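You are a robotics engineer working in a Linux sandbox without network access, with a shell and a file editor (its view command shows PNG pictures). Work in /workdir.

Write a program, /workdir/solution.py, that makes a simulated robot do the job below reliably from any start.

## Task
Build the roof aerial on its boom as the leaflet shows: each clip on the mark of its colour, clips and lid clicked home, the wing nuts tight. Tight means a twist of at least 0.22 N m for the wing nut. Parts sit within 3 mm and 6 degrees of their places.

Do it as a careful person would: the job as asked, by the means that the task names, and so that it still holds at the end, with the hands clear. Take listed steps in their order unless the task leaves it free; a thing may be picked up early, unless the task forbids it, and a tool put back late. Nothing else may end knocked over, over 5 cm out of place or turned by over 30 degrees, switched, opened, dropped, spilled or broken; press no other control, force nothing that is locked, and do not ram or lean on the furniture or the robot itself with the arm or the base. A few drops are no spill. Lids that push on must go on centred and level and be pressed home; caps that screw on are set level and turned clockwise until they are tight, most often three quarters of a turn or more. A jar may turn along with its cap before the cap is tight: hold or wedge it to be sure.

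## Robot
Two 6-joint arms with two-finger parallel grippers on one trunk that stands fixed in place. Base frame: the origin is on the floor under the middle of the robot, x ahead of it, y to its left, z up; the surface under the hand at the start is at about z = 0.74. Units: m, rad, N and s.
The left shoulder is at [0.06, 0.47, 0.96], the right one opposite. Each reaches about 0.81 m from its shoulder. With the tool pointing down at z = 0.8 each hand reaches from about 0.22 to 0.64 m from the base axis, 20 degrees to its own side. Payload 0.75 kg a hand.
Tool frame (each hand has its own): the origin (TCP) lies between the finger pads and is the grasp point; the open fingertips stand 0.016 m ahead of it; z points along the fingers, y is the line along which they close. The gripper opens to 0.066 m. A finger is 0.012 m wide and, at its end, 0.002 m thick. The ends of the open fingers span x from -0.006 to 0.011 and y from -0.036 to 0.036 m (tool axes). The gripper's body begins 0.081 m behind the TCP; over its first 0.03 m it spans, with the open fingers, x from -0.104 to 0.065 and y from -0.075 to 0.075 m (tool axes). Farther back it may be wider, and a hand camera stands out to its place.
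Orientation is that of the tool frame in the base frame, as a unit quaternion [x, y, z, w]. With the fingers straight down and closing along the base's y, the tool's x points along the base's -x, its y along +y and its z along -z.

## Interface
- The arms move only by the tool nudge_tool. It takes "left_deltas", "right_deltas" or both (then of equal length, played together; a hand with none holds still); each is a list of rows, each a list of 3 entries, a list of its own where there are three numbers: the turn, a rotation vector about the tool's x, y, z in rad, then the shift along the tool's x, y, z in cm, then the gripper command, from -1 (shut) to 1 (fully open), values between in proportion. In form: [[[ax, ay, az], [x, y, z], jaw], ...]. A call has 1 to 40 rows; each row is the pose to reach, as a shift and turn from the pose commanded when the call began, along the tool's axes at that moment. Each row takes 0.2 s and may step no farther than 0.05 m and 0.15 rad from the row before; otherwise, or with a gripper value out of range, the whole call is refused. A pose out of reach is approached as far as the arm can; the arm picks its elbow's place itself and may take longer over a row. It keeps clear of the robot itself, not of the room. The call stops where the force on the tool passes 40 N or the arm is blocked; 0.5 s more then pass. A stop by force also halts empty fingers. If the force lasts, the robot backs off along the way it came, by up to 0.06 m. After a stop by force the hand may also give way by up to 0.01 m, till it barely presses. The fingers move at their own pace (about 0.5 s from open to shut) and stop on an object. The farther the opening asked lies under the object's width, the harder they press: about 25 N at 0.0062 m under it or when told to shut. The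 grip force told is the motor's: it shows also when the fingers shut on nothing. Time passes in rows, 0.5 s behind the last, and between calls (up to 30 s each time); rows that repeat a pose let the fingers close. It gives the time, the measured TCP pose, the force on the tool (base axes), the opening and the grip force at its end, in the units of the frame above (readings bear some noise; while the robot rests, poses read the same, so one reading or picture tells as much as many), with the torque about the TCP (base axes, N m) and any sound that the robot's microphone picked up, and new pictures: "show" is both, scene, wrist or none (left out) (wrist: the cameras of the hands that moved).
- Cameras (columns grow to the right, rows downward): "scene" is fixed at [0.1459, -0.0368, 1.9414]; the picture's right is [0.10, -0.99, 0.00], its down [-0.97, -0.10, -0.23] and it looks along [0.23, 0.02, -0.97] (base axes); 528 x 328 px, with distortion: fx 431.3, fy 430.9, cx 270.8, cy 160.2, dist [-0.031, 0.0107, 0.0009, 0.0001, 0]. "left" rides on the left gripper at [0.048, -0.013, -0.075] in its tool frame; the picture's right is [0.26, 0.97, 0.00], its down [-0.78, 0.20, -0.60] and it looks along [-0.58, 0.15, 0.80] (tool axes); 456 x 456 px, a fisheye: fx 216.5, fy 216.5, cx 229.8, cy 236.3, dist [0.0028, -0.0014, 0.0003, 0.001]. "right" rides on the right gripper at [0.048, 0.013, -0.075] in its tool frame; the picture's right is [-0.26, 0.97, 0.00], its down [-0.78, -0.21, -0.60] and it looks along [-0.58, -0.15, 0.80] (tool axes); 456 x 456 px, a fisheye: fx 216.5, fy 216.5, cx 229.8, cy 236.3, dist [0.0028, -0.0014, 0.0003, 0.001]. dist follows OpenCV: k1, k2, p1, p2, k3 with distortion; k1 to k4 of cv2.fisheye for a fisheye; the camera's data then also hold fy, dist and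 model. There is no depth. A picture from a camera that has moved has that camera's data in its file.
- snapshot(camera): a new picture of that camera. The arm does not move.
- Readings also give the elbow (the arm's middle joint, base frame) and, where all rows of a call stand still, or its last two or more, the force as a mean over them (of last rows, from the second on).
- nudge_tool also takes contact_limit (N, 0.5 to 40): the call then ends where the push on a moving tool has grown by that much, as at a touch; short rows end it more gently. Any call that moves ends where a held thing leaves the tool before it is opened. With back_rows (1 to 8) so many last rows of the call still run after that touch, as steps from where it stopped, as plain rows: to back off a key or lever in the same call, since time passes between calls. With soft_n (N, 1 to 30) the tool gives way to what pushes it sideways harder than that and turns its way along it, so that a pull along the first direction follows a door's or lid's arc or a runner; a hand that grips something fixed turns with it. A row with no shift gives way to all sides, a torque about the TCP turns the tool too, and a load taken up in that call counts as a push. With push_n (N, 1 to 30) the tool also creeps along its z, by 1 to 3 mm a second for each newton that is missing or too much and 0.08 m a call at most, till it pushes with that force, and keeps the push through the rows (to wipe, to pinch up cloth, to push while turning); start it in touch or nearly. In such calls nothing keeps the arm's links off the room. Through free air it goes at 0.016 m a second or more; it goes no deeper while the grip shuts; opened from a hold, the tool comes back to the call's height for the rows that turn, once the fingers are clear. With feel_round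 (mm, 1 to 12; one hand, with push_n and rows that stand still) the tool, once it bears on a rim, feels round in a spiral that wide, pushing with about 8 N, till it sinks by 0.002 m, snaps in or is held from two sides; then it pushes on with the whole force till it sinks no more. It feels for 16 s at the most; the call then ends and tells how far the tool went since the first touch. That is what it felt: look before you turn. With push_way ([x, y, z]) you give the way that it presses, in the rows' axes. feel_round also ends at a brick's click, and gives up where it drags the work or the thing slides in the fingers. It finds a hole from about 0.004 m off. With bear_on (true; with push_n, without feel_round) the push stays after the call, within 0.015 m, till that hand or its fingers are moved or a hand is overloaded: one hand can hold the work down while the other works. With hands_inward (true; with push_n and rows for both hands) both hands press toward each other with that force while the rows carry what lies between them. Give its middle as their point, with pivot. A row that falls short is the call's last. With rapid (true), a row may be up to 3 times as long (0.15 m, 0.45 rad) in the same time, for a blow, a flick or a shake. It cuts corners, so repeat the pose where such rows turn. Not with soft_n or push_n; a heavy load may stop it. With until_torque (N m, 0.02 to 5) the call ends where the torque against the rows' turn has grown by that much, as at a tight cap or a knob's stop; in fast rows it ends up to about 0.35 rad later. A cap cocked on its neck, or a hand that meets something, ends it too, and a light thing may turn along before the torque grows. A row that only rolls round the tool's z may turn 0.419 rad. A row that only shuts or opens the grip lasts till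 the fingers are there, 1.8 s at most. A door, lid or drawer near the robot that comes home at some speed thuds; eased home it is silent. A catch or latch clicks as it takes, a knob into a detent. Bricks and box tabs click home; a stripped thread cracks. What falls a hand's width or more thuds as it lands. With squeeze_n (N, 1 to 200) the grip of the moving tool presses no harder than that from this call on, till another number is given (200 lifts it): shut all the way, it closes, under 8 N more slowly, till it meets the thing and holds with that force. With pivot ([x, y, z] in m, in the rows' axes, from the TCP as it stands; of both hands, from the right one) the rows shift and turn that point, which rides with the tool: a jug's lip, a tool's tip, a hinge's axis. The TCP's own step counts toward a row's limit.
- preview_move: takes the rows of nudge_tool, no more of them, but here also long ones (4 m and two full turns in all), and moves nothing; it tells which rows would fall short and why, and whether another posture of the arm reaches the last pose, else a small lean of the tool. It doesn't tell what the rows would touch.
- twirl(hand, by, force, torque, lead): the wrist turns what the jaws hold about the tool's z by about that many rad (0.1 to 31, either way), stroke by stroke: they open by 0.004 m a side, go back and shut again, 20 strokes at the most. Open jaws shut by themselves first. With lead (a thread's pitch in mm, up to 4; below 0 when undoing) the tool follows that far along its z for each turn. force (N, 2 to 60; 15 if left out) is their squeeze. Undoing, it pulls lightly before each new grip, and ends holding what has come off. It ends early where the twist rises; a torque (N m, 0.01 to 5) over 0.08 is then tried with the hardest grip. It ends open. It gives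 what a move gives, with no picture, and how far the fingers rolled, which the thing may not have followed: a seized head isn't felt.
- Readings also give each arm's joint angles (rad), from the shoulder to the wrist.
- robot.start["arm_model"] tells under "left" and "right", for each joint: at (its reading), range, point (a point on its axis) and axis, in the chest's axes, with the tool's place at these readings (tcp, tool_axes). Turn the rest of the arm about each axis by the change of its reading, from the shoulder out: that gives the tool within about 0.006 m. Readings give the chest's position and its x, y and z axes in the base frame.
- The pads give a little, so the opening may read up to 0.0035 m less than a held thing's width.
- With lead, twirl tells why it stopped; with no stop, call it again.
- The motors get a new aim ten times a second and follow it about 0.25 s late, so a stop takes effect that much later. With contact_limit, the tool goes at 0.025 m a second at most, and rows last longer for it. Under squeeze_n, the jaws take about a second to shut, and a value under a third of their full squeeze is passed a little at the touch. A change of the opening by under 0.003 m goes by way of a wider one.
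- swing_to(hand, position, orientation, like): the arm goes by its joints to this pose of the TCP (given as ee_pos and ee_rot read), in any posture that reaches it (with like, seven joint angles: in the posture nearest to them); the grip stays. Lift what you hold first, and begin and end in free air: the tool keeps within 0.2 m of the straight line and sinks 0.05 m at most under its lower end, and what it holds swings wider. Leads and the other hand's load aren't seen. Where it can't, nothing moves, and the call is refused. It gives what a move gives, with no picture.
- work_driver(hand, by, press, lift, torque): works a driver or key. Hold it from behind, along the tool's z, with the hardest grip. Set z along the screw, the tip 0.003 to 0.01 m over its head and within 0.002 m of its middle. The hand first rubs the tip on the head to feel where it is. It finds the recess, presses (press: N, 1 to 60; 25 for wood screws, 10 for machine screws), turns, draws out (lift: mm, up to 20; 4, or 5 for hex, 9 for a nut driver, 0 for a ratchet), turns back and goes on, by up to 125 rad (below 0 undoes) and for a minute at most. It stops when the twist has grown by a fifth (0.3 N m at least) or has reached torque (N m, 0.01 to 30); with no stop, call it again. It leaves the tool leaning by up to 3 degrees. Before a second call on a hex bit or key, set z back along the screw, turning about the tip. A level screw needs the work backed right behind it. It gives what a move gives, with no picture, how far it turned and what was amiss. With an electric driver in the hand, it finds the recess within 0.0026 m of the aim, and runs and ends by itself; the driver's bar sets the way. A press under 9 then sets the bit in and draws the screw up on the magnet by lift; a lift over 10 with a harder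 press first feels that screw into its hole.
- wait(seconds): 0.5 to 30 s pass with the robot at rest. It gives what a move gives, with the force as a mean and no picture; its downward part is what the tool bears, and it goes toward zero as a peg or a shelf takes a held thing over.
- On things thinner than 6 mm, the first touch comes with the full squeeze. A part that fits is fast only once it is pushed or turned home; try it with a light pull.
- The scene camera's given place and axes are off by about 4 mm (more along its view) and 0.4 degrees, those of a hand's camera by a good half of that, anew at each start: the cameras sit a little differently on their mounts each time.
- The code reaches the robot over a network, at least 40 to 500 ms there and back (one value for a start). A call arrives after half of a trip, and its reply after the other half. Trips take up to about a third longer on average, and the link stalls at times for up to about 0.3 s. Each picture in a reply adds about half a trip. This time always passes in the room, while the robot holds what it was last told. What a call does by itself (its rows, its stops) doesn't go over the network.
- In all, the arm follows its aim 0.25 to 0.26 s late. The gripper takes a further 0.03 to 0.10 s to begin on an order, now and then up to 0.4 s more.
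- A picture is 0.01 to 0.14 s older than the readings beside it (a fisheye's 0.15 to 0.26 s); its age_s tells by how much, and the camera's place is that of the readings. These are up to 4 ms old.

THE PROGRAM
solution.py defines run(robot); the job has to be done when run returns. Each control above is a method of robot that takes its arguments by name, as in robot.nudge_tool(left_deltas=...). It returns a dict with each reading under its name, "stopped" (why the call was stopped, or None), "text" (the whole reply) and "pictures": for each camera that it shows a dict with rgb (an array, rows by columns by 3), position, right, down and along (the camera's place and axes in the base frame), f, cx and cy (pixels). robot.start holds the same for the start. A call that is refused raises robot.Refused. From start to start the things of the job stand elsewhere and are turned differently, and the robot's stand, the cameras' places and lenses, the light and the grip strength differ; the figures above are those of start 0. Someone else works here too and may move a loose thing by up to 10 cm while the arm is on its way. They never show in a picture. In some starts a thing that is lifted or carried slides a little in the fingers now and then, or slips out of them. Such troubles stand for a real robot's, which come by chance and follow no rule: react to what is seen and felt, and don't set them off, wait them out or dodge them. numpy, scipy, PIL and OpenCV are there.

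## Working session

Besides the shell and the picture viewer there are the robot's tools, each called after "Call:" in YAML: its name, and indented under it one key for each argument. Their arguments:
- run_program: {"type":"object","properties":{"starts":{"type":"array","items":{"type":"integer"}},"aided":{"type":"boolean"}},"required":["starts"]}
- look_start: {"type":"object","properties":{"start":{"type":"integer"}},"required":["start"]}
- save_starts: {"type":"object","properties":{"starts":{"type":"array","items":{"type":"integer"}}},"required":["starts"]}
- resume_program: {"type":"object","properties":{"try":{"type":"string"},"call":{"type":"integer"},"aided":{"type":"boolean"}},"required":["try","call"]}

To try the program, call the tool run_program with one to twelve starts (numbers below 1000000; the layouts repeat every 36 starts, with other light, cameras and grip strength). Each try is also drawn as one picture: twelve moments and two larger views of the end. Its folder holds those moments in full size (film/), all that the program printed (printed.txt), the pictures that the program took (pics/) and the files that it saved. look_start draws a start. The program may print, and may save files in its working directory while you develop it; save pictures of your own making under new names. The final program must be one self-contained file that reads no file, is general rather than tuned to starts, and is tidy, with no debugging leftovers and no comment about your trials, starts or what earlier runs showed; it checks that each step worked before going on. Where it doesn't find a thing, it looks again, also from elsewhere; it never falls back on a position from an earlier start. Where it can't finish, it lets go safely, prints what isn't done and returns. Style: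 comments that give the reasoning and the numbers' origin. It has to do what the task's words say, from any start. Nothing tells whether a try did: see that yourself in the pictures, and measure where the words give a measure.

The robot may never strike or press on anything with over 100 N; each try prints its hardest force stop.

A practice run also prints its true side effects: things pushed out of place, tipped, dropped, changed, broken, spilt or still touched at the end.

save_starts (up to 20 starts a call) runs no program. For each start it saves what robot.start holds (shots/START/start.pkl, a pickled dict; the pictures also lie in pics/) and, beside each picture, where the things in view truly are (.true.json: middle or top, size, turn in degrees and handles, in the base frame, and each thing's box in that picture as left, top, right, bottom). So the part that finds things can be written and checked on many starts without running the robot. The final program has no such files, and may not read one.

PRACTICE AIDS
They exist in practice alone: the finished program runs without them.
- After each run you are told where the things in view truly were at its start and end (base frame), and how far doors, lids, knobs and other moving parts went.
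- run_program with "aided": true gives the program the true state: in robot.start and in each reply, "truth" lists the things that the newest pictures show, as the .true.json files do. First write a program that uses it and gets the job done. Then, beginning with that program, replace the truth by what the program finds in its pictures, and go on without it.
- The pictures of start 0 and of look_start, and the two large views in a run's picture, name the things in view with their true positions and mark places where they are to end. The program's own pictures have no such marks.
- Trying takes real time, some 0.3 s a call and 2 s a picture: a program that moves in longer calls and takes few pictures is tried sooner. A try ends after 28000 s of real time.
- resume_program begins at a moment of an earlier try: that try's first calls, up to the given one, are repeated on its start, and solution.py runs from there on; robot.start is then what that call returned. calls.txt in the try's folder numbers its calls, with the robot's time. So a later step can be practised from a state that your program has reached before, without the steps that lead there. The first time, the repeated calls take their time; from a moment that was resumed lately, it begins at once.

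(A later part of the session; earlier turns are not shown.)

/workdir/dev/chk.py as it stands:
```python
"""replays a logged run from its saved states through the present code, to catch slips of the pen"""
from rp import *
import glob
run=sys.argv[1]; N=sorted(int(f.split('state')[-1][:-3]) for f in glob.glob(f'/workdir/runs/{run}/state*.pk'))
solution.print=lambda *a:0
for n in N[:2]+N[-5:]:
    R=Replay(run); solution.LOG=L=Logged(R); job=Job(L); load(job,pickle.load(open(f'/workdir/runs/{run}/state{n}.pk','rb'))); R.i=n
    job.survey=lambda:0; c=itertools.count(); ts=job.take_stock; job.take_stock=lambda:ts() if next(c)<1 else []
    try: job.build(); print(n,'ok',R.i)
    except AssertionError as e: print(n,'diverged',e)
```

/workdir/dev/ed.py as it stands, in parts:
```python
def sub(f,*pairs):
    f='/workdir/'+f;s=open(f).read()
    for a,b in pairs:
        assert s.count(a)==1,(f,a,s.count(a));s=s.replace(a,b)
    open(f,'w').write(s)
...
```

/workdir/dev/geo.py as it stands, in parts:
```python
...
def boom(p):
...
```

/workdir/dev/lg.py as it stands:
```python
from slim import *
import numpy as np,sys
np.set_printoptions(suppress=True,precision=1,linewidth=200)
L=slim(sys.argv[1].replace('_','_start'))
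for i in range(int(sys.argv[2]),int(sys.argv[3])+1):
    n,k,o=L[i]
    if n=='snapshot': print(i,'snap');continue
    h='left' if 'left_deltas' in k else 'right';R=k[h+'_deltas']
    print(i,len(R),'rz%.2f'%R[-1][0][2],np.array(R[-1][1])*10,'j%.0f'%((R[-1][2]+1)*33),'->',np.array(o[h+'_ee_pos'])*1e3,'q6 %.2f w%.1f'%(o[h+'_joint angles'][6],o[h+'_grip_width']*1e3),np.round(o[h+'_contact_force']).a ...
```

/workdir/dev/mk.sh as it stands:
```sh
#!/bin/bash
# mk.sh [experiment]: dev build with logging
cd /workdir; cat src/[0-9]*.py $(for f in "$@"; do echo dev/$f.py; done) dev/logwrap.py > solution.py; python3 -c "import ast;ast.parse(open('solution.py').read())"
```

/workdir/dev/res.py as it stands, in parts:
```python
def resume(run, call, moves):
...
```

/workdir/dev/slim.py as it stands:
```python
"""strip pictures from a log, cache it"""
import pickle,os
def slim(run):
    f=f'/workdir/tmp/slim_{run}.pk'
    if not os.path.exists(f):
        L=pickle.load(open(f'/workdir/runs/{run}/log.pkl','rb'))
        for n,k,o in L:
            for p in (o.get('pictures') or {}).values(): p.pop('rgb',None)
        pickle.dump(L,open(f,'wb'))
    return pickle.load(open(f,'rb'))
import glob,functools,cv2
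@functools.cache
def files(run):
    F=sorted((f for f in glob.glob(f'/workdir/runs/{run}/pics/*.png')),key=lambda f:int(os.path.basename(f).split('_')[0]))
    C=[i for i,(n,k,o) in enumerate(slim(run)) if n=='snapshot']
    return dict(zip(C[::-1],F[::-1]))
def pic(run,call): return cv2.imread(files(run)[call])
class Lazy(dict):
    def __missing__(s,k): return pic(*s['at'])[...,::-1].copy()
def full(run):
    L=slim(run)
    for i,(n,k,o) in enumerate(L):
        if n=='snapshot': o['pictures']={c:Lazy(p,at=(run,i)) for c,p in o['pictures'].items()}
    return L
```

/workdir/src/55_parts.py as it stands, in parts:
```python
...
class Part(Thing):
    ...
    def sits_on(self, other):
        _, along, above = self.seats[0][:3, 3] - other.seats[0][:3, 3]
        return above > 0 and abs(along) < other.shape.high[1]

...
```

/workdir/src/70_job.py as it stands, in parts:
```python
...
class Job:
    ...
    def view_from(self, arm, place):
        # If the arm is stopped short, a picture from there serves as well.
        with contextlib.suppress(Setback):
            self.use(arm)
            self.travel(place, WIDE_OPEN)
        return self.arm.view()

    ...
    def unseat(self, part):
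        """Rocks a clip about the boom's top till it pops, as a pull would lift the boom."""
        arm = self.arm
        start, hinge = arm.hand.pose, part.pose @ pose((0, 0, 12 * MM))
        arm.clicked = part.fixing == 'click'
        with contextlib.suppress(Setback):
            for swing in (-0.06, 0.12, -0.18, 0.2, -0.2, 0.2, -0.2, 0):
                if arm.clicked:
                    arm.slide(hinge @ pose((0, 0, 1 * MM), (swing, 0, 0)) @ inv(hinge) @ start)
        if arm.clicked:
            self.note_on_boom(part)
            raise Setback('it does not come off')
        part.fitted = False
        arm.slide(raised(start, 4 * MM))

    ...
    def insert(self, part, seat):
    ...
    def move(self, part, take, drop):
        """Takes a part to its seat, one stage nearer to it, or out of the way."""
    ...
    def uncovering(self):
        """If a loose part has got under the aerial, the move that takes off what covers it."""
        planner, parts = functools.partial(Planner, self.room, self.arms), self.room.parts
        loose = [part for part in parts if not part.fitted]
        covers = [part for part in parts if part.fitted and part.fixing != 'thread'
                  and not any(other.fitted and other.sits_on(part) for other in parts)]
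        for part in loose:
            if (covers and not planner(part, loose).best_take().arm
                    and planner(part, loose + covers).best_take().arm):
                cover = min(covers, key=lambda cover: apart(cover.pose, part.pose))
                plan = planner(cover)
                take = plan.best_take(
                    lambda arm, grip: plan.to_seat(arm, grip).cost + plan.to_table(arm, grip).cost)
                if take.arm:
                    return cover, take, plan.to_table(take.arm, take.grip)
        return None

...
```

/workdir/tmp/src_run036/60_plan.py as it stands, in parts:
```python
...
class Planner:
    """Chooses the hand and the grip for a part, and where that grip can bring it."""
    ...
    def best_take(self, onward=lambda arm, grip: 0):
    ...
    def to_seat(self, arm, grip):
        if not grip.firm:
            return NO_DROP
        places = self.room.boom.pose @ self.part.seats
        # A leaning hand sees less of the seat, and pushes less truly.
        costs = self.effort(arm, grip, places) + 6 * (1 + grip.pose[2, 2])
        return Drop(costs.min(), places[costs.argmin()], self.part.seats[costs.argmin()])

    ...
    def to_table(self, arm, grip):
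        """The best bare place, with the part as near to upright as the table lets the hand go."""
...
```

```bash
cd /workdir; cat > dev/xd.py <<'EOF'


resume('030_start75', 423, 0)
_load = load
def load(j, S):
    _load(j, S)
    for name in ('green director', 'white director', 'orange director', 'red director', 'lid', 'dipole'):
        p = next(p for p in j.room.parts if p.name == name)
        plan = Planner(j.room, j.arms, p)
        take = plan.best_take(lambda arm, grip: plan.to_seat(arm, grip).cost + plan.to_table(arm, grip).cost)
        j.move(p, take, plan.to_table(take.arm, take.grip))
EOF
dev/mk.sh trace res xd
```

```text
(no output)
```

Call:
resume_program:
  try: "030_start75"
  call: 423
  aided: true

```text
start 75: the program ran to its end; ended at 919 s after 54 calls; force stops 0; side effects: none; picture: runs/040_start75/film.png
truly, at the start (base frame, m): flat reflector middle [0.404, 0.351, 0.75], turned -93.0 degrees; mast saddle middle [0.323, 0.249, 0.748], turned 91.0 degrees; mast strap middle [0.573, 0.51, 0.747], turned -106.0 degrees; red director middle [0.423, -0.435, 0.753], turned 26.0 degrees; orange director middle [0.515, -0.532, 0.753], turned 170.0 degrees; yellow director middle [0.659, -0.421, 0.753], turned -142.0 degrees; green director middle [0.316, -0.363, 0.753], turned 7.0 degrees; blue director middle [0.509, -0.144, 0.753], turned 61.0 degrees; purple director middle [0.665, -0.253, 0.753], turned 75.0 degrees; white director middle [0.368, -0.203, 0.753], turned -35.0 degrees; folded dipole middle [0.394, 0.413, 0.758], turned -92.0 degrees; dipole lid middle [0.536, 0.261, 0.752], turned 27.0 degrees; wing nut middle [0.534, 0.023, 0.751], turned -118.0 degrees; wing nut middle [0.383, 0.244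, 0.751], turned 171.0 degrees; wing nut middle [0.475, 0.137, 0.751], turned -120.0 degrees; aerial boom middle [0.435, 0.01, 0.792], turned -90.0 degrees
truly, at the end (base frame, m): flat reflector middle [0.404, 0.351, 0.75], turned -93.0 degrees; mast saddle middle [0.323, 0.249, 0.748], turned 91.0 degrees; mast strap middle [0.573, 0.51, 0.747], turned -106.0 degrees; red director middle [0.435, 0.01, 0.79], turned -89.0 degrees; orange director middle [0.435, -0.034, 0.79], turned 91.0 degrees; yellow director middle [0.435, -0.078, 0.79], turned -89.0 degrees; green director middle [0.32, -0.18, 0.753], turned -30.0 degrees; blue director middle [0.435, -0.166, 0.79], turned 91.0 degrees; purple director middle [0.435, -0.21, 0.79], turned 90.0 degrees; white director middle [0.435, -0.254, 0.79], turned -89.0 degrees; folded dipole middle [0.435, 0.07, 0.794], turned -90.0 degrees; dipole lid middle [0.435, 0.07, 0.819], turned 90.0 degrees; wing nut middle [0.498, 0.298, 0.751], turned 180.0 degrees; wing nut middle [0.383, 0.244, 0.751], turned 171.0 degrees; wing nut middle [0.475, 0.137, 0.751], turned -120.0 degrees; address label middle [0.399, 0.645, 0.815], turned -90.0 degrees
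Stopped: it does not come off. Not fitted: green director, saddle, reflector, strap, wing nut 1, wing nut 2, wing nut 3.
calls 55 pics 6 cpu 17 wall 89 MB 444
```

```bash
cd /workdir; cut -c1-150 runs/040_start75/trace.txt
```

```text
423 == t815 green director right tilt 0 w16 firm 1 slide 0 cost 2.6 table [ 310. -178.] lean 0
426   look free w23.8 boom 0.99 part 0.88 0.67 true [   0. -132.   50.] -89.0/0 err [ 0.   0.1 -0.6] -0/0 off [ 0.  -0.1  0.5]
443   * pop 
446   look held w15.0 boom 0.96 part 0.84 0.53 true [  -1. -134.   91.] -90.0/2 err [ 1.   0.3 -1.1] -0/3 off [ 2.  40.4  2.8]
448   look held w15.0 boom 0.00 part 0.87 0.53 true [-114. -189.   46.] -30.0/2 err [ 0.4  0.2 -0.4] -0/2 
454   look free w23.8 boom 0.00 part 0.86 0.56 true [-115. -190.   13.] -30.0/0 err [-0.6  0.2  0.5] -1/0 
454 == t873 white director right tilt 0 w16 firm 1 slide 0 cost 2.6 table [ 406. -338.] lean 0
456   look free w23.8 boom 0.98 part 0.89 0.40 true [   0. -264.   50.] -89.0/0 err [-0.  -0.  -0.5] -0/0 off [ 0.  -0.   0.3]
472 !!! move it does not come off
472 !!! build it does not come off
472 free_hand white director
```

```bash
cd /workdir/dev; python3 lg.py 040_75 13 21; python3 lg.py 040_75 40 52; python3 lg.py 039_75 38 46
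```

```text
13 2 rz0.00 [-0.  0.  0.] j24 -> [ 435.7 -118.9  806.4] q6 0.80 w23.8 [1 1 1] [-0.03, 0.03, 0.03]  
14 3 rz0.00 [-1.2  1.2 -0. ] j24 -> [ 435.6 -119.1  806.1] q6 0.80 w23.8 [-2 -2  1] [0.03, -0.09, 0.03]  
15 2 rz0.00 [-0.6  0.6 -0. ] j24 -> [ 436.8 -117.9  806.1] q6 0.80 w23.8 [1 1 0] [-0.15, 0.04, -0.03]  
16 4 rz0.00 [0. 0. 0.] j0 -> [ 437.  -118.7  806. ] q6 0.80 w14.9 [-3 -4  2] [0.09, -0.15, 0.06]  
17 3 rz-0.01 [-0.5  3.7 -3.3] j0 -> [ 436.8 -117.8  806.6] q6 0.83 w15.2 [-6 -6 -1] [0.5, -0.1, 0.02]  
18 4 rz0.01 [ -4.3  -3.8 -15.9] j0 -> [ 437.4 -119.9  805.8] q6 0.71 w15.8 [ 5  5 -1] [-0.55, 0.04, 0.07]  
19 5 rz-0.00 [ 5.   1.1 15.7] j0 -> [ 436.9 -116.3  807.6] q6 0.89 w16.5 [-5 -7 -1] [0.6, -0.04, 0.13]  
20 5 rz0.00 [ -4.6  -7.7 -13.1] j0 -> [ 437.9 -122.4  806.6] q6 0.62 w15.0 [4 3 0] [-0.16, 0.11, 0.07] pop 
21 4 rz0.00 [ 5.1 -0.5 12.4] j0 -> [ 436.9 -120.   811.6] q6 0.81 w15.0 [-4 -5  0] [0.03, -0.08, 0.04]  
40 2 rz0.00 [-0.9  0.6 -0. ] j24 -> [ 435.9 -251.5  807.2] q6 0.58 w23.8 [ 2  1 -1] [-0.08, 0.13, -0.03]  
41 4 rz0.00 [0. 0. 0.] j0 -> [ 436.4 -251.4  807.6] q6 0.58 w14.9 [3 2 0] [-0.05, 0.09, 0.03]  
42 3 rz-0.00 [ 2.5  0.1 10.9] j0 -> [ 437.1 -250.3  809.7] q6 0.64 w15.2 [-6 -4 -1] [0.45, -0.04, 0.08]  
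43 4 rz0.01 [ -2.7  -5.3 -10.2] j0 -> [ 436.8 -253.4  807.7] q6 0.44 w15.8 [ 5  4 -3] [-0.51, 0.08, 0.08]  
44 5 rz-0.00 [ 3.7  5.4 11.6] j0 -> [ 436.5 -248.4  810.5] q6 0.75 w16.3 [-4 -5 -1] [0.41, -0.04, 0.12]  
45 5 rz0.01 [-4.2 -9.9 -8.3] j0 -> [ 437.8 -254.8  809.2] q6 0.32 w16.5 [3 2 2] [-0.46, 0.13, 0.08]  
46 6 rz-0.01 [ 5.1  5.6 13.9] j0 -> [ 436.9 -248.4  807.3] q6 0.77 w16.8 [-4 -6  0] [0.58, -0.05, 0.1]  
47 6 rz0.00 [ -4.4 -10.6 -10.9] j0 -> [ 437.2 -254.5  806.3] q6 0.32 w16.6 [ 5  3 -2] [-0.52, 0.1, 0.07]  
48 6 rz-0.00 [ 3.6  6.3 10.8] j0 -> [ 436.6 -248.3  810.9] q6 0.76 w16.5 [-5 -5  0] [0.43, 0.01, 0.12]  
49 4 rz0.00 [-3.8 -4.9 -9.2] j0 -> [ 437.2 -251.1  809.2] q6 0.59 w15.0 [2 0 2] [-0.22, 0.2, 0.07]  
50 2 rz-0.00 [ 0.  0. -0.] j0 -> [ 437.1 -251.1  809.2] q6 0.59 w14.9 [0 0 1] [-0.18, 0.2, 0.07]  
51 4 rz0.00 [0. 0. 0.] j24 -> [ 438.6 -250.1  809.3] q6 0.59 w23.8 [ 5  2 -1] [-0.05, 0.06, 0.02]  
52 4 rz0.00 [ -2.8   1.5 -22.1] j24 -> [ 435.9 -252.1  826.3] q6 0.59 w23.8 [-1  0 -3] [0.04, -0.11, 0.02]  
38 2 rz0.00 [ 1.3 -0.9 -0. ] j24 -> [ 421.1 -205.3  807.1] q6 -0.98 w24.2 [0 0 2] [0.07, 0.06, 0.0]  
39 4 rz0.00 [0. 0. 0.] j0 -> [ 421.2 -205.5  807.1] q6 -0.98 w14.9 [-2 -1  3] [0.1, 0.04, 0.07]  
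40 snap
41 3 rz-0.04 [-0.2 -2.5 -1.1] j0 -> [ 420.6 -204.7  807.6] q6 -1.08 w15.0 [ 0 -1 -1] [0.35, -0.03, 0.08]  
42 snap
43 4 rz0.12 [ 7.   3.2 -7.2] j0 -> [ 420.3 -207.7  806.3] q6 -0.74 w15.4 [ 4  4 -3] [-0.43, -0.17, -0.24]  
44 snap
45 5 rz-0.18 [-5.9 -5.1  7.2] j0 -> [ 421.5 -202.4  809.3] q6 -1.24 w15.0 [ 0 -2  0] [0.11, -0.04, 0.08] pop 
46 snap
```

```bash
cd /workdir; sed -i 's/part.pose @ pose((0, 0, 12 \* MM))/part.pose @ pose((0, 0, -30 * MM))/' src/70_job.py; dev/mk.sh trace res xd
```

```text
(no output)
```

Call:
resume_program:
  try: "030_start75"
  call: 423
  aided: true

```text
start 75: the program ran to its end; ended at 949 s after 69 calls; force stops 0; side effects: none; picture: runs/041_start75/film.png
truly, at the start (base frame, m): flat reflector middle [0.404, 0.351, 0.75], turned -93.0 degrees; mast saddle middle [0.323, 0.249, 0.748], turned 91.0 degrees; mast strap middle [0.573, 0.51, 0.747], turned -106.0 degrees; red director middle [0.423, -0.435, 0.753], turned 26.0 degrees; orange director middle [0.515, -0.532, 0.753], turned 170.0 degrees; yellow director middle [0.659, -0.421, 0.753], turned -142.0 degrees; green director middle [0.316, -0.363, 0.753], turned 7.0 degrees; blue director middle [0.509, -0.144, 0.753], turned 61.0 degrees; purple director middle [0.665, -0.253, 0.753], turned 75.0 degrees; white director middle [0.368, -0.203, 0.753], turned -35.0 degrees; folded dipole middle [0.394, 0.413, 0.758], turned -92.0 degrees; dipole lid middle [0.536, 0.261, 0.752], turned 27.0 degrees; wing nut middle [0.534, 0.023, 0.751], turned -118.0 degrees; wing nut middle [0.383, 0.244, 0.751], turned 171.0 degrees; wing nut middle [0.475, 0.137, 0.751], turned -120.0 degrees; aerial boom middle [0.435, 0.01, 0.792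], turned -90.0 degrees
truly, at the end (base frame, m): flat reflector middle [0.404, 0.351, 0.75], turned -93.0 degrees; mast saddle middle [0.323, 0.249, 0.748], turned 91.0 degrees; mast strap middle [0.573, 0.51, 0.747], turned -106.0 degrees; red director middle [0.435, 0.01, 0.79], turned -89.0 degrees; orange director middle [0.435, -0.034, 0.791], turned 91.0 degrees; yellow director middle [0.435, -0.078, 0.79], turned -89.0 degrees; green director middle [0.319, -0.181, 0.753], turned -30.0 degrees; blue director middle [0.435, -0.166, 0.79], turned 91.0 degrees; purple director middle [0.435, -0.21, 0.79], turned 91.0 degrees; white director middle [0.413, -0.324, 0.753], turned -75.0 degrees; folded dipole middle [0.435, 0.07, 0.794], turned -90.0 degrees; dipole lid middle [0.435, 0.07, 0.819], turned 90.0 degrees; wing nut middle [0.498, 0.298, 0.751], turned 180.0 degrees; wing nut middle [0.383, 0.244, 0.751], turned 171.0 degrees; wing nut middle [0.475, 0.137, 0.751], turned -120.0 degrees; address label middle [0.399, 0.645, 0.815], turned -90.0 degrees
Stopped: it does not come off. Not fitted: green director, white director, saddle, reflector, strap, wing nut 1, wing nut 2, wing nut 3.
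calls 70 pics 10 cpu 26 wall 114 MB 444
```

```bash
cd /workdir; cut -c1-150 runs/041_start75/trace.txt; cd dev; python3 lg.py 041_75 1 300 2>/dev/null | grep -B3 pop
```

```text
423 == t815 green director right tilt 0 w16 firm 1 slide 0 cost 2.6 table [ 310. -178.] lean 0
426   look free w23.8 boom 0.95 part 0.88 0.67 true [   0. -132.   50.] -89.0/0 err [ 0.   0.1 -0.6] -0/0 off [ 0.  -0.1  0.5]
437   * pop 
440   look held w15.0 boom 0.91 part 0.75 0.50 true [   0. -133.   94.] -90.0/2 err [ 0.7  0.1 -2.8] 0/1 off [ 1.2 41.7  0.7]
442   look held w15.0 boom 0.00 part 0.84 0.54 true [-111. -189.   48.] -30.0/2 err [-0.1  1.2 -1.1] -0/2 
448   look free w24.0 boom 0.00 part 0.86 0.54 true [-116. -191.   13.] -30.0/0 err [-0.6  1.   0.5] -0/0 
448 == t867 white director right tilt 0 w16 firm 1 slide 0 cost 2.6 table [ 406. -322.] lean 0
450   look free w24.0 boom 0.99 part 0.80 0.40 true [   0. -264.   50.] -89.0/0 err [-0.  -0.  -0.5] -0/0 off [ 0.  -0.   0.3]
466   * pop 
469   look held w15.0 boom 0.98 part 0.88 0.37 true [  -1. -267.   93.] -90.0/2 err [ 0.9  0.2 -1.3] 0/1 off [ 2.9 42.2  0.9]
471   look held w14.9 boom 0.00 part 0.82 0.38 true [ -17. -334.   45.] -75.0/1 err [ 0.5 -0.4 -1.1] 0/1 
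477   look free w23.8 boom 0.00 part 0.90 0.55 true [ -22. -334.   13.] -75.0/0 err [ 0.2 -0.2  0.3] -0/0 
477 == t917 orange director right tilt 0 w16 firm 1 slide 0 cost 2.7 table [294. -34.] lean 0
479   look free w23.8 boom 0.95 part 0.90 0.55 true [  0. -44.  50.] 91.0/0 err [-0.   0.1 -0.6] 0/0 off [ 0.1 -0.1  0.7]
487 !!! move it does not come off
487 !!! build it does not come off
487 free_hand orange director
489   * pop 
11 3 rz-0.00 [-0.3  6.4 -3.2] j0 -> [ 435.8 -117.5  808.2] q6 0.83 w15.2 [-5 -6  0] [0.53, -0.05, 0.06]  
12 4 rz0.01 [ -5.4  -9.6 -15.3] j0 -> [ 436.  -121.   807.9] q6 0.70 w15.8 [ 7 10 -2] [-0.46, 0.0, 0.02]  
13 5 rz0.00 [ 4.2  9.6 17.6] j0 -> [ 436.8 -116.2  806.2] q6 0.89 w16.6 [ -8 -12   0] [0.53, -0.01, 0.1]  
14 6 rz0.00 [ -5.  -17.5 -14.8] j0 -> [ 436.7 -125.8  809.8] q6 0.60 w15.0 [ 4  5 -1] [-0.06, 0.08, 0.01] pop 
--
40 3 rz-0.00 [ 2.7  2.7 11. ] j0 -> [ 437.6 -250.3  808.9] q6 0.64 w15.2 [-6 -6  0] [0.44, -0.01, 0.06]  
41 4 rz0.00 [ -3.4 -10.4 -11.2] j0 -> [ 438.2 -254.   807.9] q6 0.43 w15.8 [6 6 0] [-0.49, 0.09, 0.0]  
42 5 rz-0.00 [ 5.6 13.1 13.5] j0 -> [ 437.8 -248.4  808.9] q6 0.75 w16.6 [-6 -9  0] [0.48, -0.07, 0.16]  
43 6 rz0.00 [ -4.2 -18.9  -7.7] j0 -> [ 438.6 -256.9  808.7] q6 0.30 w15.0 [ 4  4 -1] [-0.09, 0.1, 0.06] pop 
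--
63 3 rz0.00 [-1.1  4.7 -3.5] j0 -> [435.6 -29.2 807.8] q6 0.92 w15.4 [ -9 -13   1] [0.48, -0.05, 0.07]  
64 4 rz0.00 [ -4.2  -7.4 -20.4] j0 -> [434.3 -32.8 808.1] q6 0.84 w15.8 [ 8 11 -4] [-0.48, -0.04, 0.05]  
65 2 rz-0.00 [0. 0. 0.] j0 -> [434.2 -32.8 808.2] q6 0.84 w16.0 [10 13 -4] [-0.46, -0.04, 0.06]  
66 4 rz0.00 [0. 0. 0.] j24 -> [434.5 -34.8 809.3] q6 0.84 w24.2 [4 7 0] [-0.02, -0.01, 0.01] pop 
```

```bash
cd /workdir; grep -c "pop" runs/02[4-9]*/trace.txt runs/03[0-5]*/trace.txt | grep -v ":0"; for r in $(grep -l "pop" runs/02[7-9]*/trace.txt runs/03[0-5]*/trace.txt); do echo $r; grep -B2 -A3 "pop" $r | cut -c1-140; done | head -60
```

```text
runs/024_start46/trace.txt:2
runs/025_start53/trace.txt:1
runs/027_start56/trace.txt:1
runs/027_start66/trace.txt:1
runs/030_start72/trace.txt:1
runs/030_start86/trace.txt:1
runs/027_start56/trace.txt
413   look free w23.8 boom 0.95 part 0.90 0.33 true [   0. -264.   50.] -90.0/0 err [ 0.  -0.  -0.5] -0/0 off [0. 0. 0.]
413 == t806 lid left tilt 20 w50 firm 1 slide 6 cost 2.2 table [326. -18.] lean 0
416   * pop 
417   look free w57.9 boom 0.99 part 0.97 0.45 true [-73. -38.  12.] -60.0/0 err [-0.   0.4  0.5] -0/0 
428   look held w48.8 boom 0.98 part 0.86 0.46 true [-77.   4.  50.] -60.0/0 err [ 0.9  0.9 -0.3] -0/1 
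430   look held w48.8 boom 1.00 part 0.80 0.30 true [-148. -126.   43.] 0.0/1 err [1.5 0.7 0.1] -0/2 
runs/027_start66/trace.txt
333 == t781 wing nut 3 left tilt 30 w31 firm 0 slide 0 cost 3.9 table [614. 334.] lean 0
335   look free w38.9 boom 0.94 part 0.52 0.36 true [ 96. -31.  11.] 174.0/0 err [ 4.9 -1.4 -0.3] -2/0 
339   * pop 
340   BADLOOK held w7.2 boom 0.00 part 0.10 -0.01 true [ 98. -31.  11.] 133.0/0 err [-6.3 -4.7 19.2] 41/3 
341   * None stopped in row 4 (left hand): the arm was blocked (hand on something outside); t
341 !!! move stopped in row 4 (left hand): the arm was blocked (hand on something outside); the commanded pose is now the measured one
runs/030_start72/trace.txt
407   * snap 
407   press True click True Fz [1.8, 1.2, 3.2, 6.3, 10.8] [0.9 0.3 0.6]
408   * pop 
412   look free w48.0 boom 0.95 part 0.96 0.35 true [ 0. 60. 80.] -90.0/0 err [ 0.1  0.1 -1.5] -0/0 off [0.1 0.  0.1]
434 == t716 saddle left tilt 0 w32 firm 1 slide 0 cost 0.0 seat
437   look free w39.8 boom 0.00 part 0.92 0.60 true [ 51. 441.   8.] -5.0/0 err [-1.3  1.4  0.1] -0/0 
runs/030_start86/trace.txt
332   * snap 
332   press True click True Fz [0.0, 1.4, 3.7, 11.8, 17.3, 20.1] [ 1.  -0.6  0.4]
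333   * pop 
334   * snap 
337   look free w23.8 boom 0.96 part 0.88 0.35 true [   0. -264.   50.] -90.0/0 err [ 0.  -0.  -0.5] 1/0 off [0.  0.  0.1]
354 == t589 lid left tilt 0 w40 firm 1 slide 0 cost 2.0 table [454. 174.] lean 0
```

```bash
cd /workdir; python3 - <<'EOF'
import sys; sys.path.insert(0,'dev')
from ed import *
sub('src/70_job.py',("""        with contextlib.suppress(Setback):
            for swing in (-0.06, 0.12, -0.18, 0.2, -0.2, 0.2, -0.2, 0):
                if arm.clicked:
""","""        for swing in (-0.06, 0.12, *(-0.2, 0.2) * 4, 0):
            if arm.clicked:
                with contextlib.suppress(Setback):
"""))
sub('dev/xd.py',("'green director', 'white director', 'orange director',","'orange director', 'blue director',"))
EOF
dev/mk.sh trace res xd
```

```text
(no output)
```

Call:
resume_program:
  try: "030_start75"
  call: 423
  aided: true

```text
start 75: the program ran to its end; ended at 1044 s after 118 calls; force stops 0; side effects: none; picture: runs/042_start75/film.png
truly, at the start (base frame, m): flat reflector middle [0.404, 0.351, 0.75], turned -93.0 degrees; mast saddle middle [0.323, 0.249, 0.748], turned 91.0 degrees; mast strap middle [0.573, 0.51, 0.747], turned -106.0 degrees; red director middle [0.423, -0.435, 0.753], turned 26.0 degrees; orange director middle [0.515, -0.532, 0.753], turned 170.0 degrees; yellow director middle [0.659, -0.421, 0.753], turned -142.0 degrees; green director middle [0.316, -0.363, 0.753], turned 7.0 degrees; blue director middle [0.509, -0.144, 0.753], turned 61.0 degrees; purple director middle [0.665, -0.253, 0.753], turned 75.0 degrees; white director middle [0.368, -0.203, 0.753], turned -35.0 degrees; folded dipole middle [0.394, 0.413, 0.758], turned -92.0 degrees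; dipole lid middle [0.536, 0.261, 0.752], turned 27.0 degrees; wing nut middle [0.534, 0.023, 0.751], turned -118.0 degrees; wing nut middle [0.383, 0.244, 0.751], turned 171.0 degrees; wing nut middle [0.475, 0.137, 0.751], turned -120.0 degrees; aerial boom middle [0.435, 0.01, 0.792], turned -90.0 degrees
truly, at the end (base frame, m): flat reflector middle [0.404, 0.351, 0.75], turned -93.0 degrees; mast saddle middle [0.323, 0.249, 0.748], turned 91.0 degrees; mast strap middle [0.573, 0.51, 0.747], turned -106.0 degrees; red director middle [0.58, 0.378, 0.753], turned -120.0 degrees; orange director middle [0.306, -0.132, 0.753], turned 179.0 degrees; yellow director middle [0.435, -0.078, 0.79], turned -89.0 degrees; green director middle [0.435, -0.122, 0.79], turned -89.0 degrees; blue director middle [0.416, -0.324, 0.753], turned 120.0 degrees; purple director middle [0.435, -0.21, 0.79], turned 90.0 degrees; white director middle [0.435, -0.254, 0.79], turned -89.0 degrees; folded dipole middle [0.375, 0.097, 0.76], turned -14.0 degrees; dipole lid middle [0.289, 0.133, 0.752], turned -40.0 degrees; wing nut middle [0.498, 0.298, 0.751], turned 180.0 degrees; wing nut middle [0.383, 0.244, 0.751], turned 171.0 degrees; wing nut middle [0.475, 0.137, 0.751], turned -120.0 degrees; address label middle [0.399, 0.645, 0.815], turned -90.0 degrees
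Stopped: it is not where it was. Not fitted: red director, orange director, blue director, lid, saddle, reflector, strap, wing nut 1, wing nut 2, wing nut 3.
calls 119 pics 18 cpu 31 wall 189 MB 540
```

```bash
cd /workdir; cut -c1-150 runs/042_start75/trace.txt; cd dev; python3 lg.py 042_75 1 300 2>/dev/null | grep -B3 pop
```

```text
423 == t815 orange director right tilt 0 w16 firm 1 slide 0 cost 2.7 table [ 294. -130.] lean 0
426   look free w23.8 boom 0.97 part 0.91 0.56 true [  0. -44.  50.] 91.0/0 err [-0.   0.1 -0.6] -0/0 off [ 0.1 -0.1  0.7]
440   * pop 
443   look held w15.0 boom 0.92 part 0.81 0.42 true [  1. -47.  90.] 91.0/2 err [-0.   0.5 -1. ] -0/1 off [ 2.8 39.6  1.2]
445   look held w15.0 boom 0.92 part 0.75 0.45 true [-131. -141.   42.] 180.0/1 err [-0.2  0.7  0. ] 0/1 
451   look free w23.8 boom 0.94 part 0.73 0.49 true [-129. -142.   13.] 179.0/0 err [-0.4  1.1  0.5] 0/0 
451 == t868 blue director right tilt 0 w16 firm 1 slide 0 cost 2.6 table [ 406. -322.] lean 0
453   look free w23.8 boom 0.97 part 0.89 0.65 true [   0. -176.   50.] 91.0/0 err [-0.   0.  -0.5] -0/0 off [ 0.  -0.   0.4]
463   * pop 
466   look held w15.0 boom 0.96 part 0.81 0.49 true [  -2. -181.   89.] 90.0/2 err [ 1.   0.2 -1. ] 0/1 off [ 5.1 38.5  0.9]
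468   look held w15.0 boom 0.00 part 0.87 0.52 true [ -19. -335.   44.] 120.0/1 err [ 0.2  0.1 -0.6] -0/1 
474   look free w23.8 boom 0.00 part 0.81 0.55 true [ -19. -334.   13.] 120.0/0 err [-0.  -0.   0.2] 1/0 
474 == t910 red director left tilt 10 w16 firm 1 slide 0 cost 2.9 table [566. 382.] lean 0
478   look free w24.0 boom 0.96 part 0.84 0.54 true [ 0.  0. 50.] -89.0/0 err [-0.   0.  -0.6] -0/0 off [ 0.1 -0.1  0.4]
493   * pop 
496   look held w15.0 boom 0.96 part 0.78 0.37 true [ 1. 12. 82.] -90.0/1 err [-1.4 -0.   0.4] 1/3 off [12.7 32.9  2.8]
498   look held w15.0 boom 0.00 part 0.84 0.51 true [149. 369.  42.] -121.0/2 err [-1.7  0.9 -0.7] 1/2 
504   look free w23.8 boom 0.00 part 0.90 0.62 true [145. 368.  13.] -120.0/0 err [-1.1 -0.9  0.6] -0/0 
504 == t966 lid left tilt 30 w40 firm 1 slide 0 cost 3.7 table [278. 142.] lean 0
507   look free w47.8 boom 0.99 part 0.96 0.24 true [ 0. 60. 79.] 90.0/0 err [ 0.3  0.5 -0.7] -0/1 off [ 0.5 -0.2  0.9]
518   * pop 
525   * snap 
526   * pop, pop 
529   look held w39.5 boom 0.97 part 0.89 0.34 true [ -8.  64. 121.] 91.0/8 err [-0.2  0.3 -3.7] -0/6 off [ 8.4 38.9  6. ]
531   look held w41.4 boom 0.00 part 0.88 0.38 true [-144.  125.   51.] -40.0/16 err [-0.9  0.1 -0.5] 0/17 
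537   look free w49.4 boom 0.00 part 1.00 0.56 true [-146.  123.   12.] -40.0/0 err [-0.9 -0.1  0.8] 1/0 
537 == t1030 dipole left tilt 0 w40 firm 1 slide 0 cost 1.2 table [518. 158.] lean 0
540   BADLOOK free w48.2 boom 0.94 part 0.15 -0.00 true [-60.  87.  20.] -14.0/90 err [ 60.2 -26.7  34. ] -76/0 off [0.2 0.  0.6]
540 !!! move it is not where it was
540 !!! build it is not where it was
540 free_hand None
14 4 rz0.00 [0. 0. 0.] j0 -> [434.3 -30.  810.5] q6 0.91 w14.9 [2 3 0] [-0.15, -0.06, 0.02]  
15 3 rz0.00 [ 2.5  0.2 19.3] j0 -> [434.9 -29.  809.6] q6 0.93 w15.2 [-13 -17   1] [0.39, 0.04, 0.05]  
16 4 rz-0.00 [ -4.   -7.7 -20.4] j0 -> [435.  -32.7 809.6] q6 0.84 w15.8 [6 6 1] [-0.43, 0.04, 0.03]  
17 3 rz0.01 [ -1.3 -10.7  -2.2] j0 -> [435.1 -41.5 814.4] q6 0.77 w15.0 [5 7 0] [-0.04, 0.02, -0.02] pop 
--
37 4 rz0.00 [0. 0. 0.] j0 -> [ 436.3 -163.2  810. ] q6 0.73 w14.9 [-1 -1  2] [0.14, -0.25, 0.0]  
38 3 rz0.00 [ -5.   -0.1 -17.6] j0 -> [ 436.5 -164.2  810. ] q6 0.68 w15.2 [4 6 0] [-0.46, 0.04, 0.04]  
39 4 rz0.00 [ 5.1  7.2 15. ] j0 -> [ 436.  -160.9  809.2] q6 0.82 w15.7 [-5 -6  0] [0.4, -0.01, 0.09]  
40 5 rz0.00 [ -5.2 -16.5 -12.9] j0 -> [ 436.6 -169.4  811.2] q6 0.50 w15.0 [ 6  7 -1] [-0.05, 0.06, -0.02] pop 
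--
67 3 rz-0.02 [ -5.9   0.1 -21.2] j0 -> [432.2   3.3 812.9] q6 1.04 w15.0 [ 10 -13  -4] [0.32, -0.08, 0.16]  
68 4 rz0.05 [ 8.6 -3.2 21.4] j0 -> [432.2  -0.9 810.1] q6 1.05 w15.7 [-5 11  0] [-0.39, 0.0, 0.01]  
69 6 rz-0.07 [-11.1  15.6 -21.9] j0 -> [432.7   6.5 816.6] q6 0.98 w16.2 [ 12 -18  -5] [0.19, -0.15, 0.14]  
70 3 rz-0.02 [-2.3 10.3  0.2] j0 -> [432.5  10.7 820. ] q6 0.98 w15.0 [ 11 -19  -4] [-0.25, -0.11, 0.07] pop 
--
92 3 rz-0.01 [ 1.5 -0.2 -0. ] j48 -> [421.8  62.3 828. ] q6 -1.66 w47.8 [0 0 2] [0.1, 0.04, 0.06]  
93 3 rz-0.01 [-1.4 -2.1 -0. ] j48 -> [420.4  63.8 827. ] q6 -1.66 w47.8 [-1  1  0] [-0.05, 0.02, -0.02]  
94 3 rz0.01 [ 0. -0.  0.] j48 -> [420.3  64.4 826.6] q6 -1.67 w47.8 [-1  3  1] [-0.06, -0.02, -0.04]  
95 4 rz0.00 [0. 0. 0.] j0 -> [419.7  63.4 826.8] q6 -1.67 w38.9 [-1  2  3] [-0.08, -0.01, 0.0] pop 
--
100 6 rz0.21 [-18.1   5.3  21.1] j0 -> [423.6  58.9 825.7] q6 -1.77 w39.0 [-5 10 10] [-0.23, -0.15, -0.21]  
101 7 rz-0.21 [  8.3 -17.1 -13.5] j0 -> [420.1  66.7 832.9] q6 -1.57 w38.9 [ 6 -5  7] [0.21, -0.07, -0.02]  
102 6 rz0.21 [-17.5   4.7  21.4] j0 -> [420.5  60.  819.5] q6 -1.75 w41.0 [-1  8  9] [-0.64, -0.15, -0.19] snap 
103 5 rz-0.19 [ 14.6 -15.7 -18.3] j0 -> [416.8  68.4 823.9] q6 -1.59 w39.7 [ 8 -7 -1] [0.0, -0.1, -0.03] pop, pop 
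```

```bash
cd /workdir; python3 - <<'EOF'
import sys; sys.path.insert(0,'dev')
from ed import *
sub('src/70_job.py',("""        arm.clicked = part.fixing == 'click'
""","""        arm.clicked = part.fixing == 'click' and not arm.popped
"""),
("""        covers = [part for part in parts if part.fitted and part.fixing != 'thread'
                  and not any(other.fitted and other.sits_on(part) for other in parts)]
""","""        # The lid stays on, for it would bring the dipole with it.
        covers = [part for part in parts
                  if part.fitted and part.fixing != 'thread' and part.name != 'lid'
                  and not any(other.fitted and other.sits_on(part) for other in parts)]
"""),
('''        """Rocks a clip about the boom's top till it pops, as a pull would lift the boom."""
''','''        """Rocks a clip along the boom till it pops, as a pull would lift the boom.

        That takes 0.6 N m, and the pads pass on only 0.5. A hinge far below adds a push.
        """
'''))
EOF
sed -n '/def unseat/,/def lift/p;/def uncovering/,/def next_move/p' src/70_job.py; dev/mk.sh trace; cd dev; python3 chk.py 034_start83 2>&1 | grep -E "^[0-9]+ (ok|diverged)|Error|Traceback"
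```

```text
    def unseat(self, part):
        """Rocks a clip along the boom till it pops, as a pull would lift the boom.

        That takes 0.6 N m, and the pads pass on only 0.5. A hinge far below adds a push.
        """
        arm = self.arm
        start, hinge = arm.hand.pose, part.pose @ pose((0, 0, -30 * MM))
        arm.clicked = part.fixing == 'click' and not arm.popped
        for swing in (-0.06, 0.12, *(-0.2, 0.2) * 4, 0):
            if arm.clicked:
                with contextlib.suppress(Setback):
                    arm.slide(hinge @ pose((0, 0, 1 * MM), (swing, 0, 0)) @ inv(hinge) @ start)
        if arm.clicked:
            self.note_on_boom(part)
            raise Setback('it does not come off')
        part.fitted = False
        arm.slide(raised(start, 4 * MM))

    def lift(self, take):
    def uncovering(self):
        """If a loose part has got under the aerial, the move that takes off what covers it."""
        planner, parts = functools.partial(Planner, self.room, self.arms), self.room.parts
        loose = [part for part in parts if not part.fitted]
        # The lid stays on, for it would bring the dipole with it.
        covers = [part for part in parts
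                  if part.fitted and part.fixing != 'thread' and part.name != 'lid'
                  and not any(other.fitted and other.sits_on(part) for other in parts)]
        for part in loose:
            if (covers and not planner(part, loose).best_take().arm
                    and planner(part, loose + covers).best_take().arm):
                cover = min(covers, key=lambda cover: apart(cover.pose, part.pose))
                plan = planner(cover)
                take = plan.best_take(
                    lambda arm, grip: plan.to_seat(arm, grip).cost + plan.to_table(arm, grip).cost)
                if take.arm:
                    return cover, take, plan.to_table(take.arm, take.grip)
        return None

    def next_move(self, due):
35 ok 59
59 ok 94
491 ok 520
520 ok 549
549 ok 690
690 ok 829
829 ok 976
```

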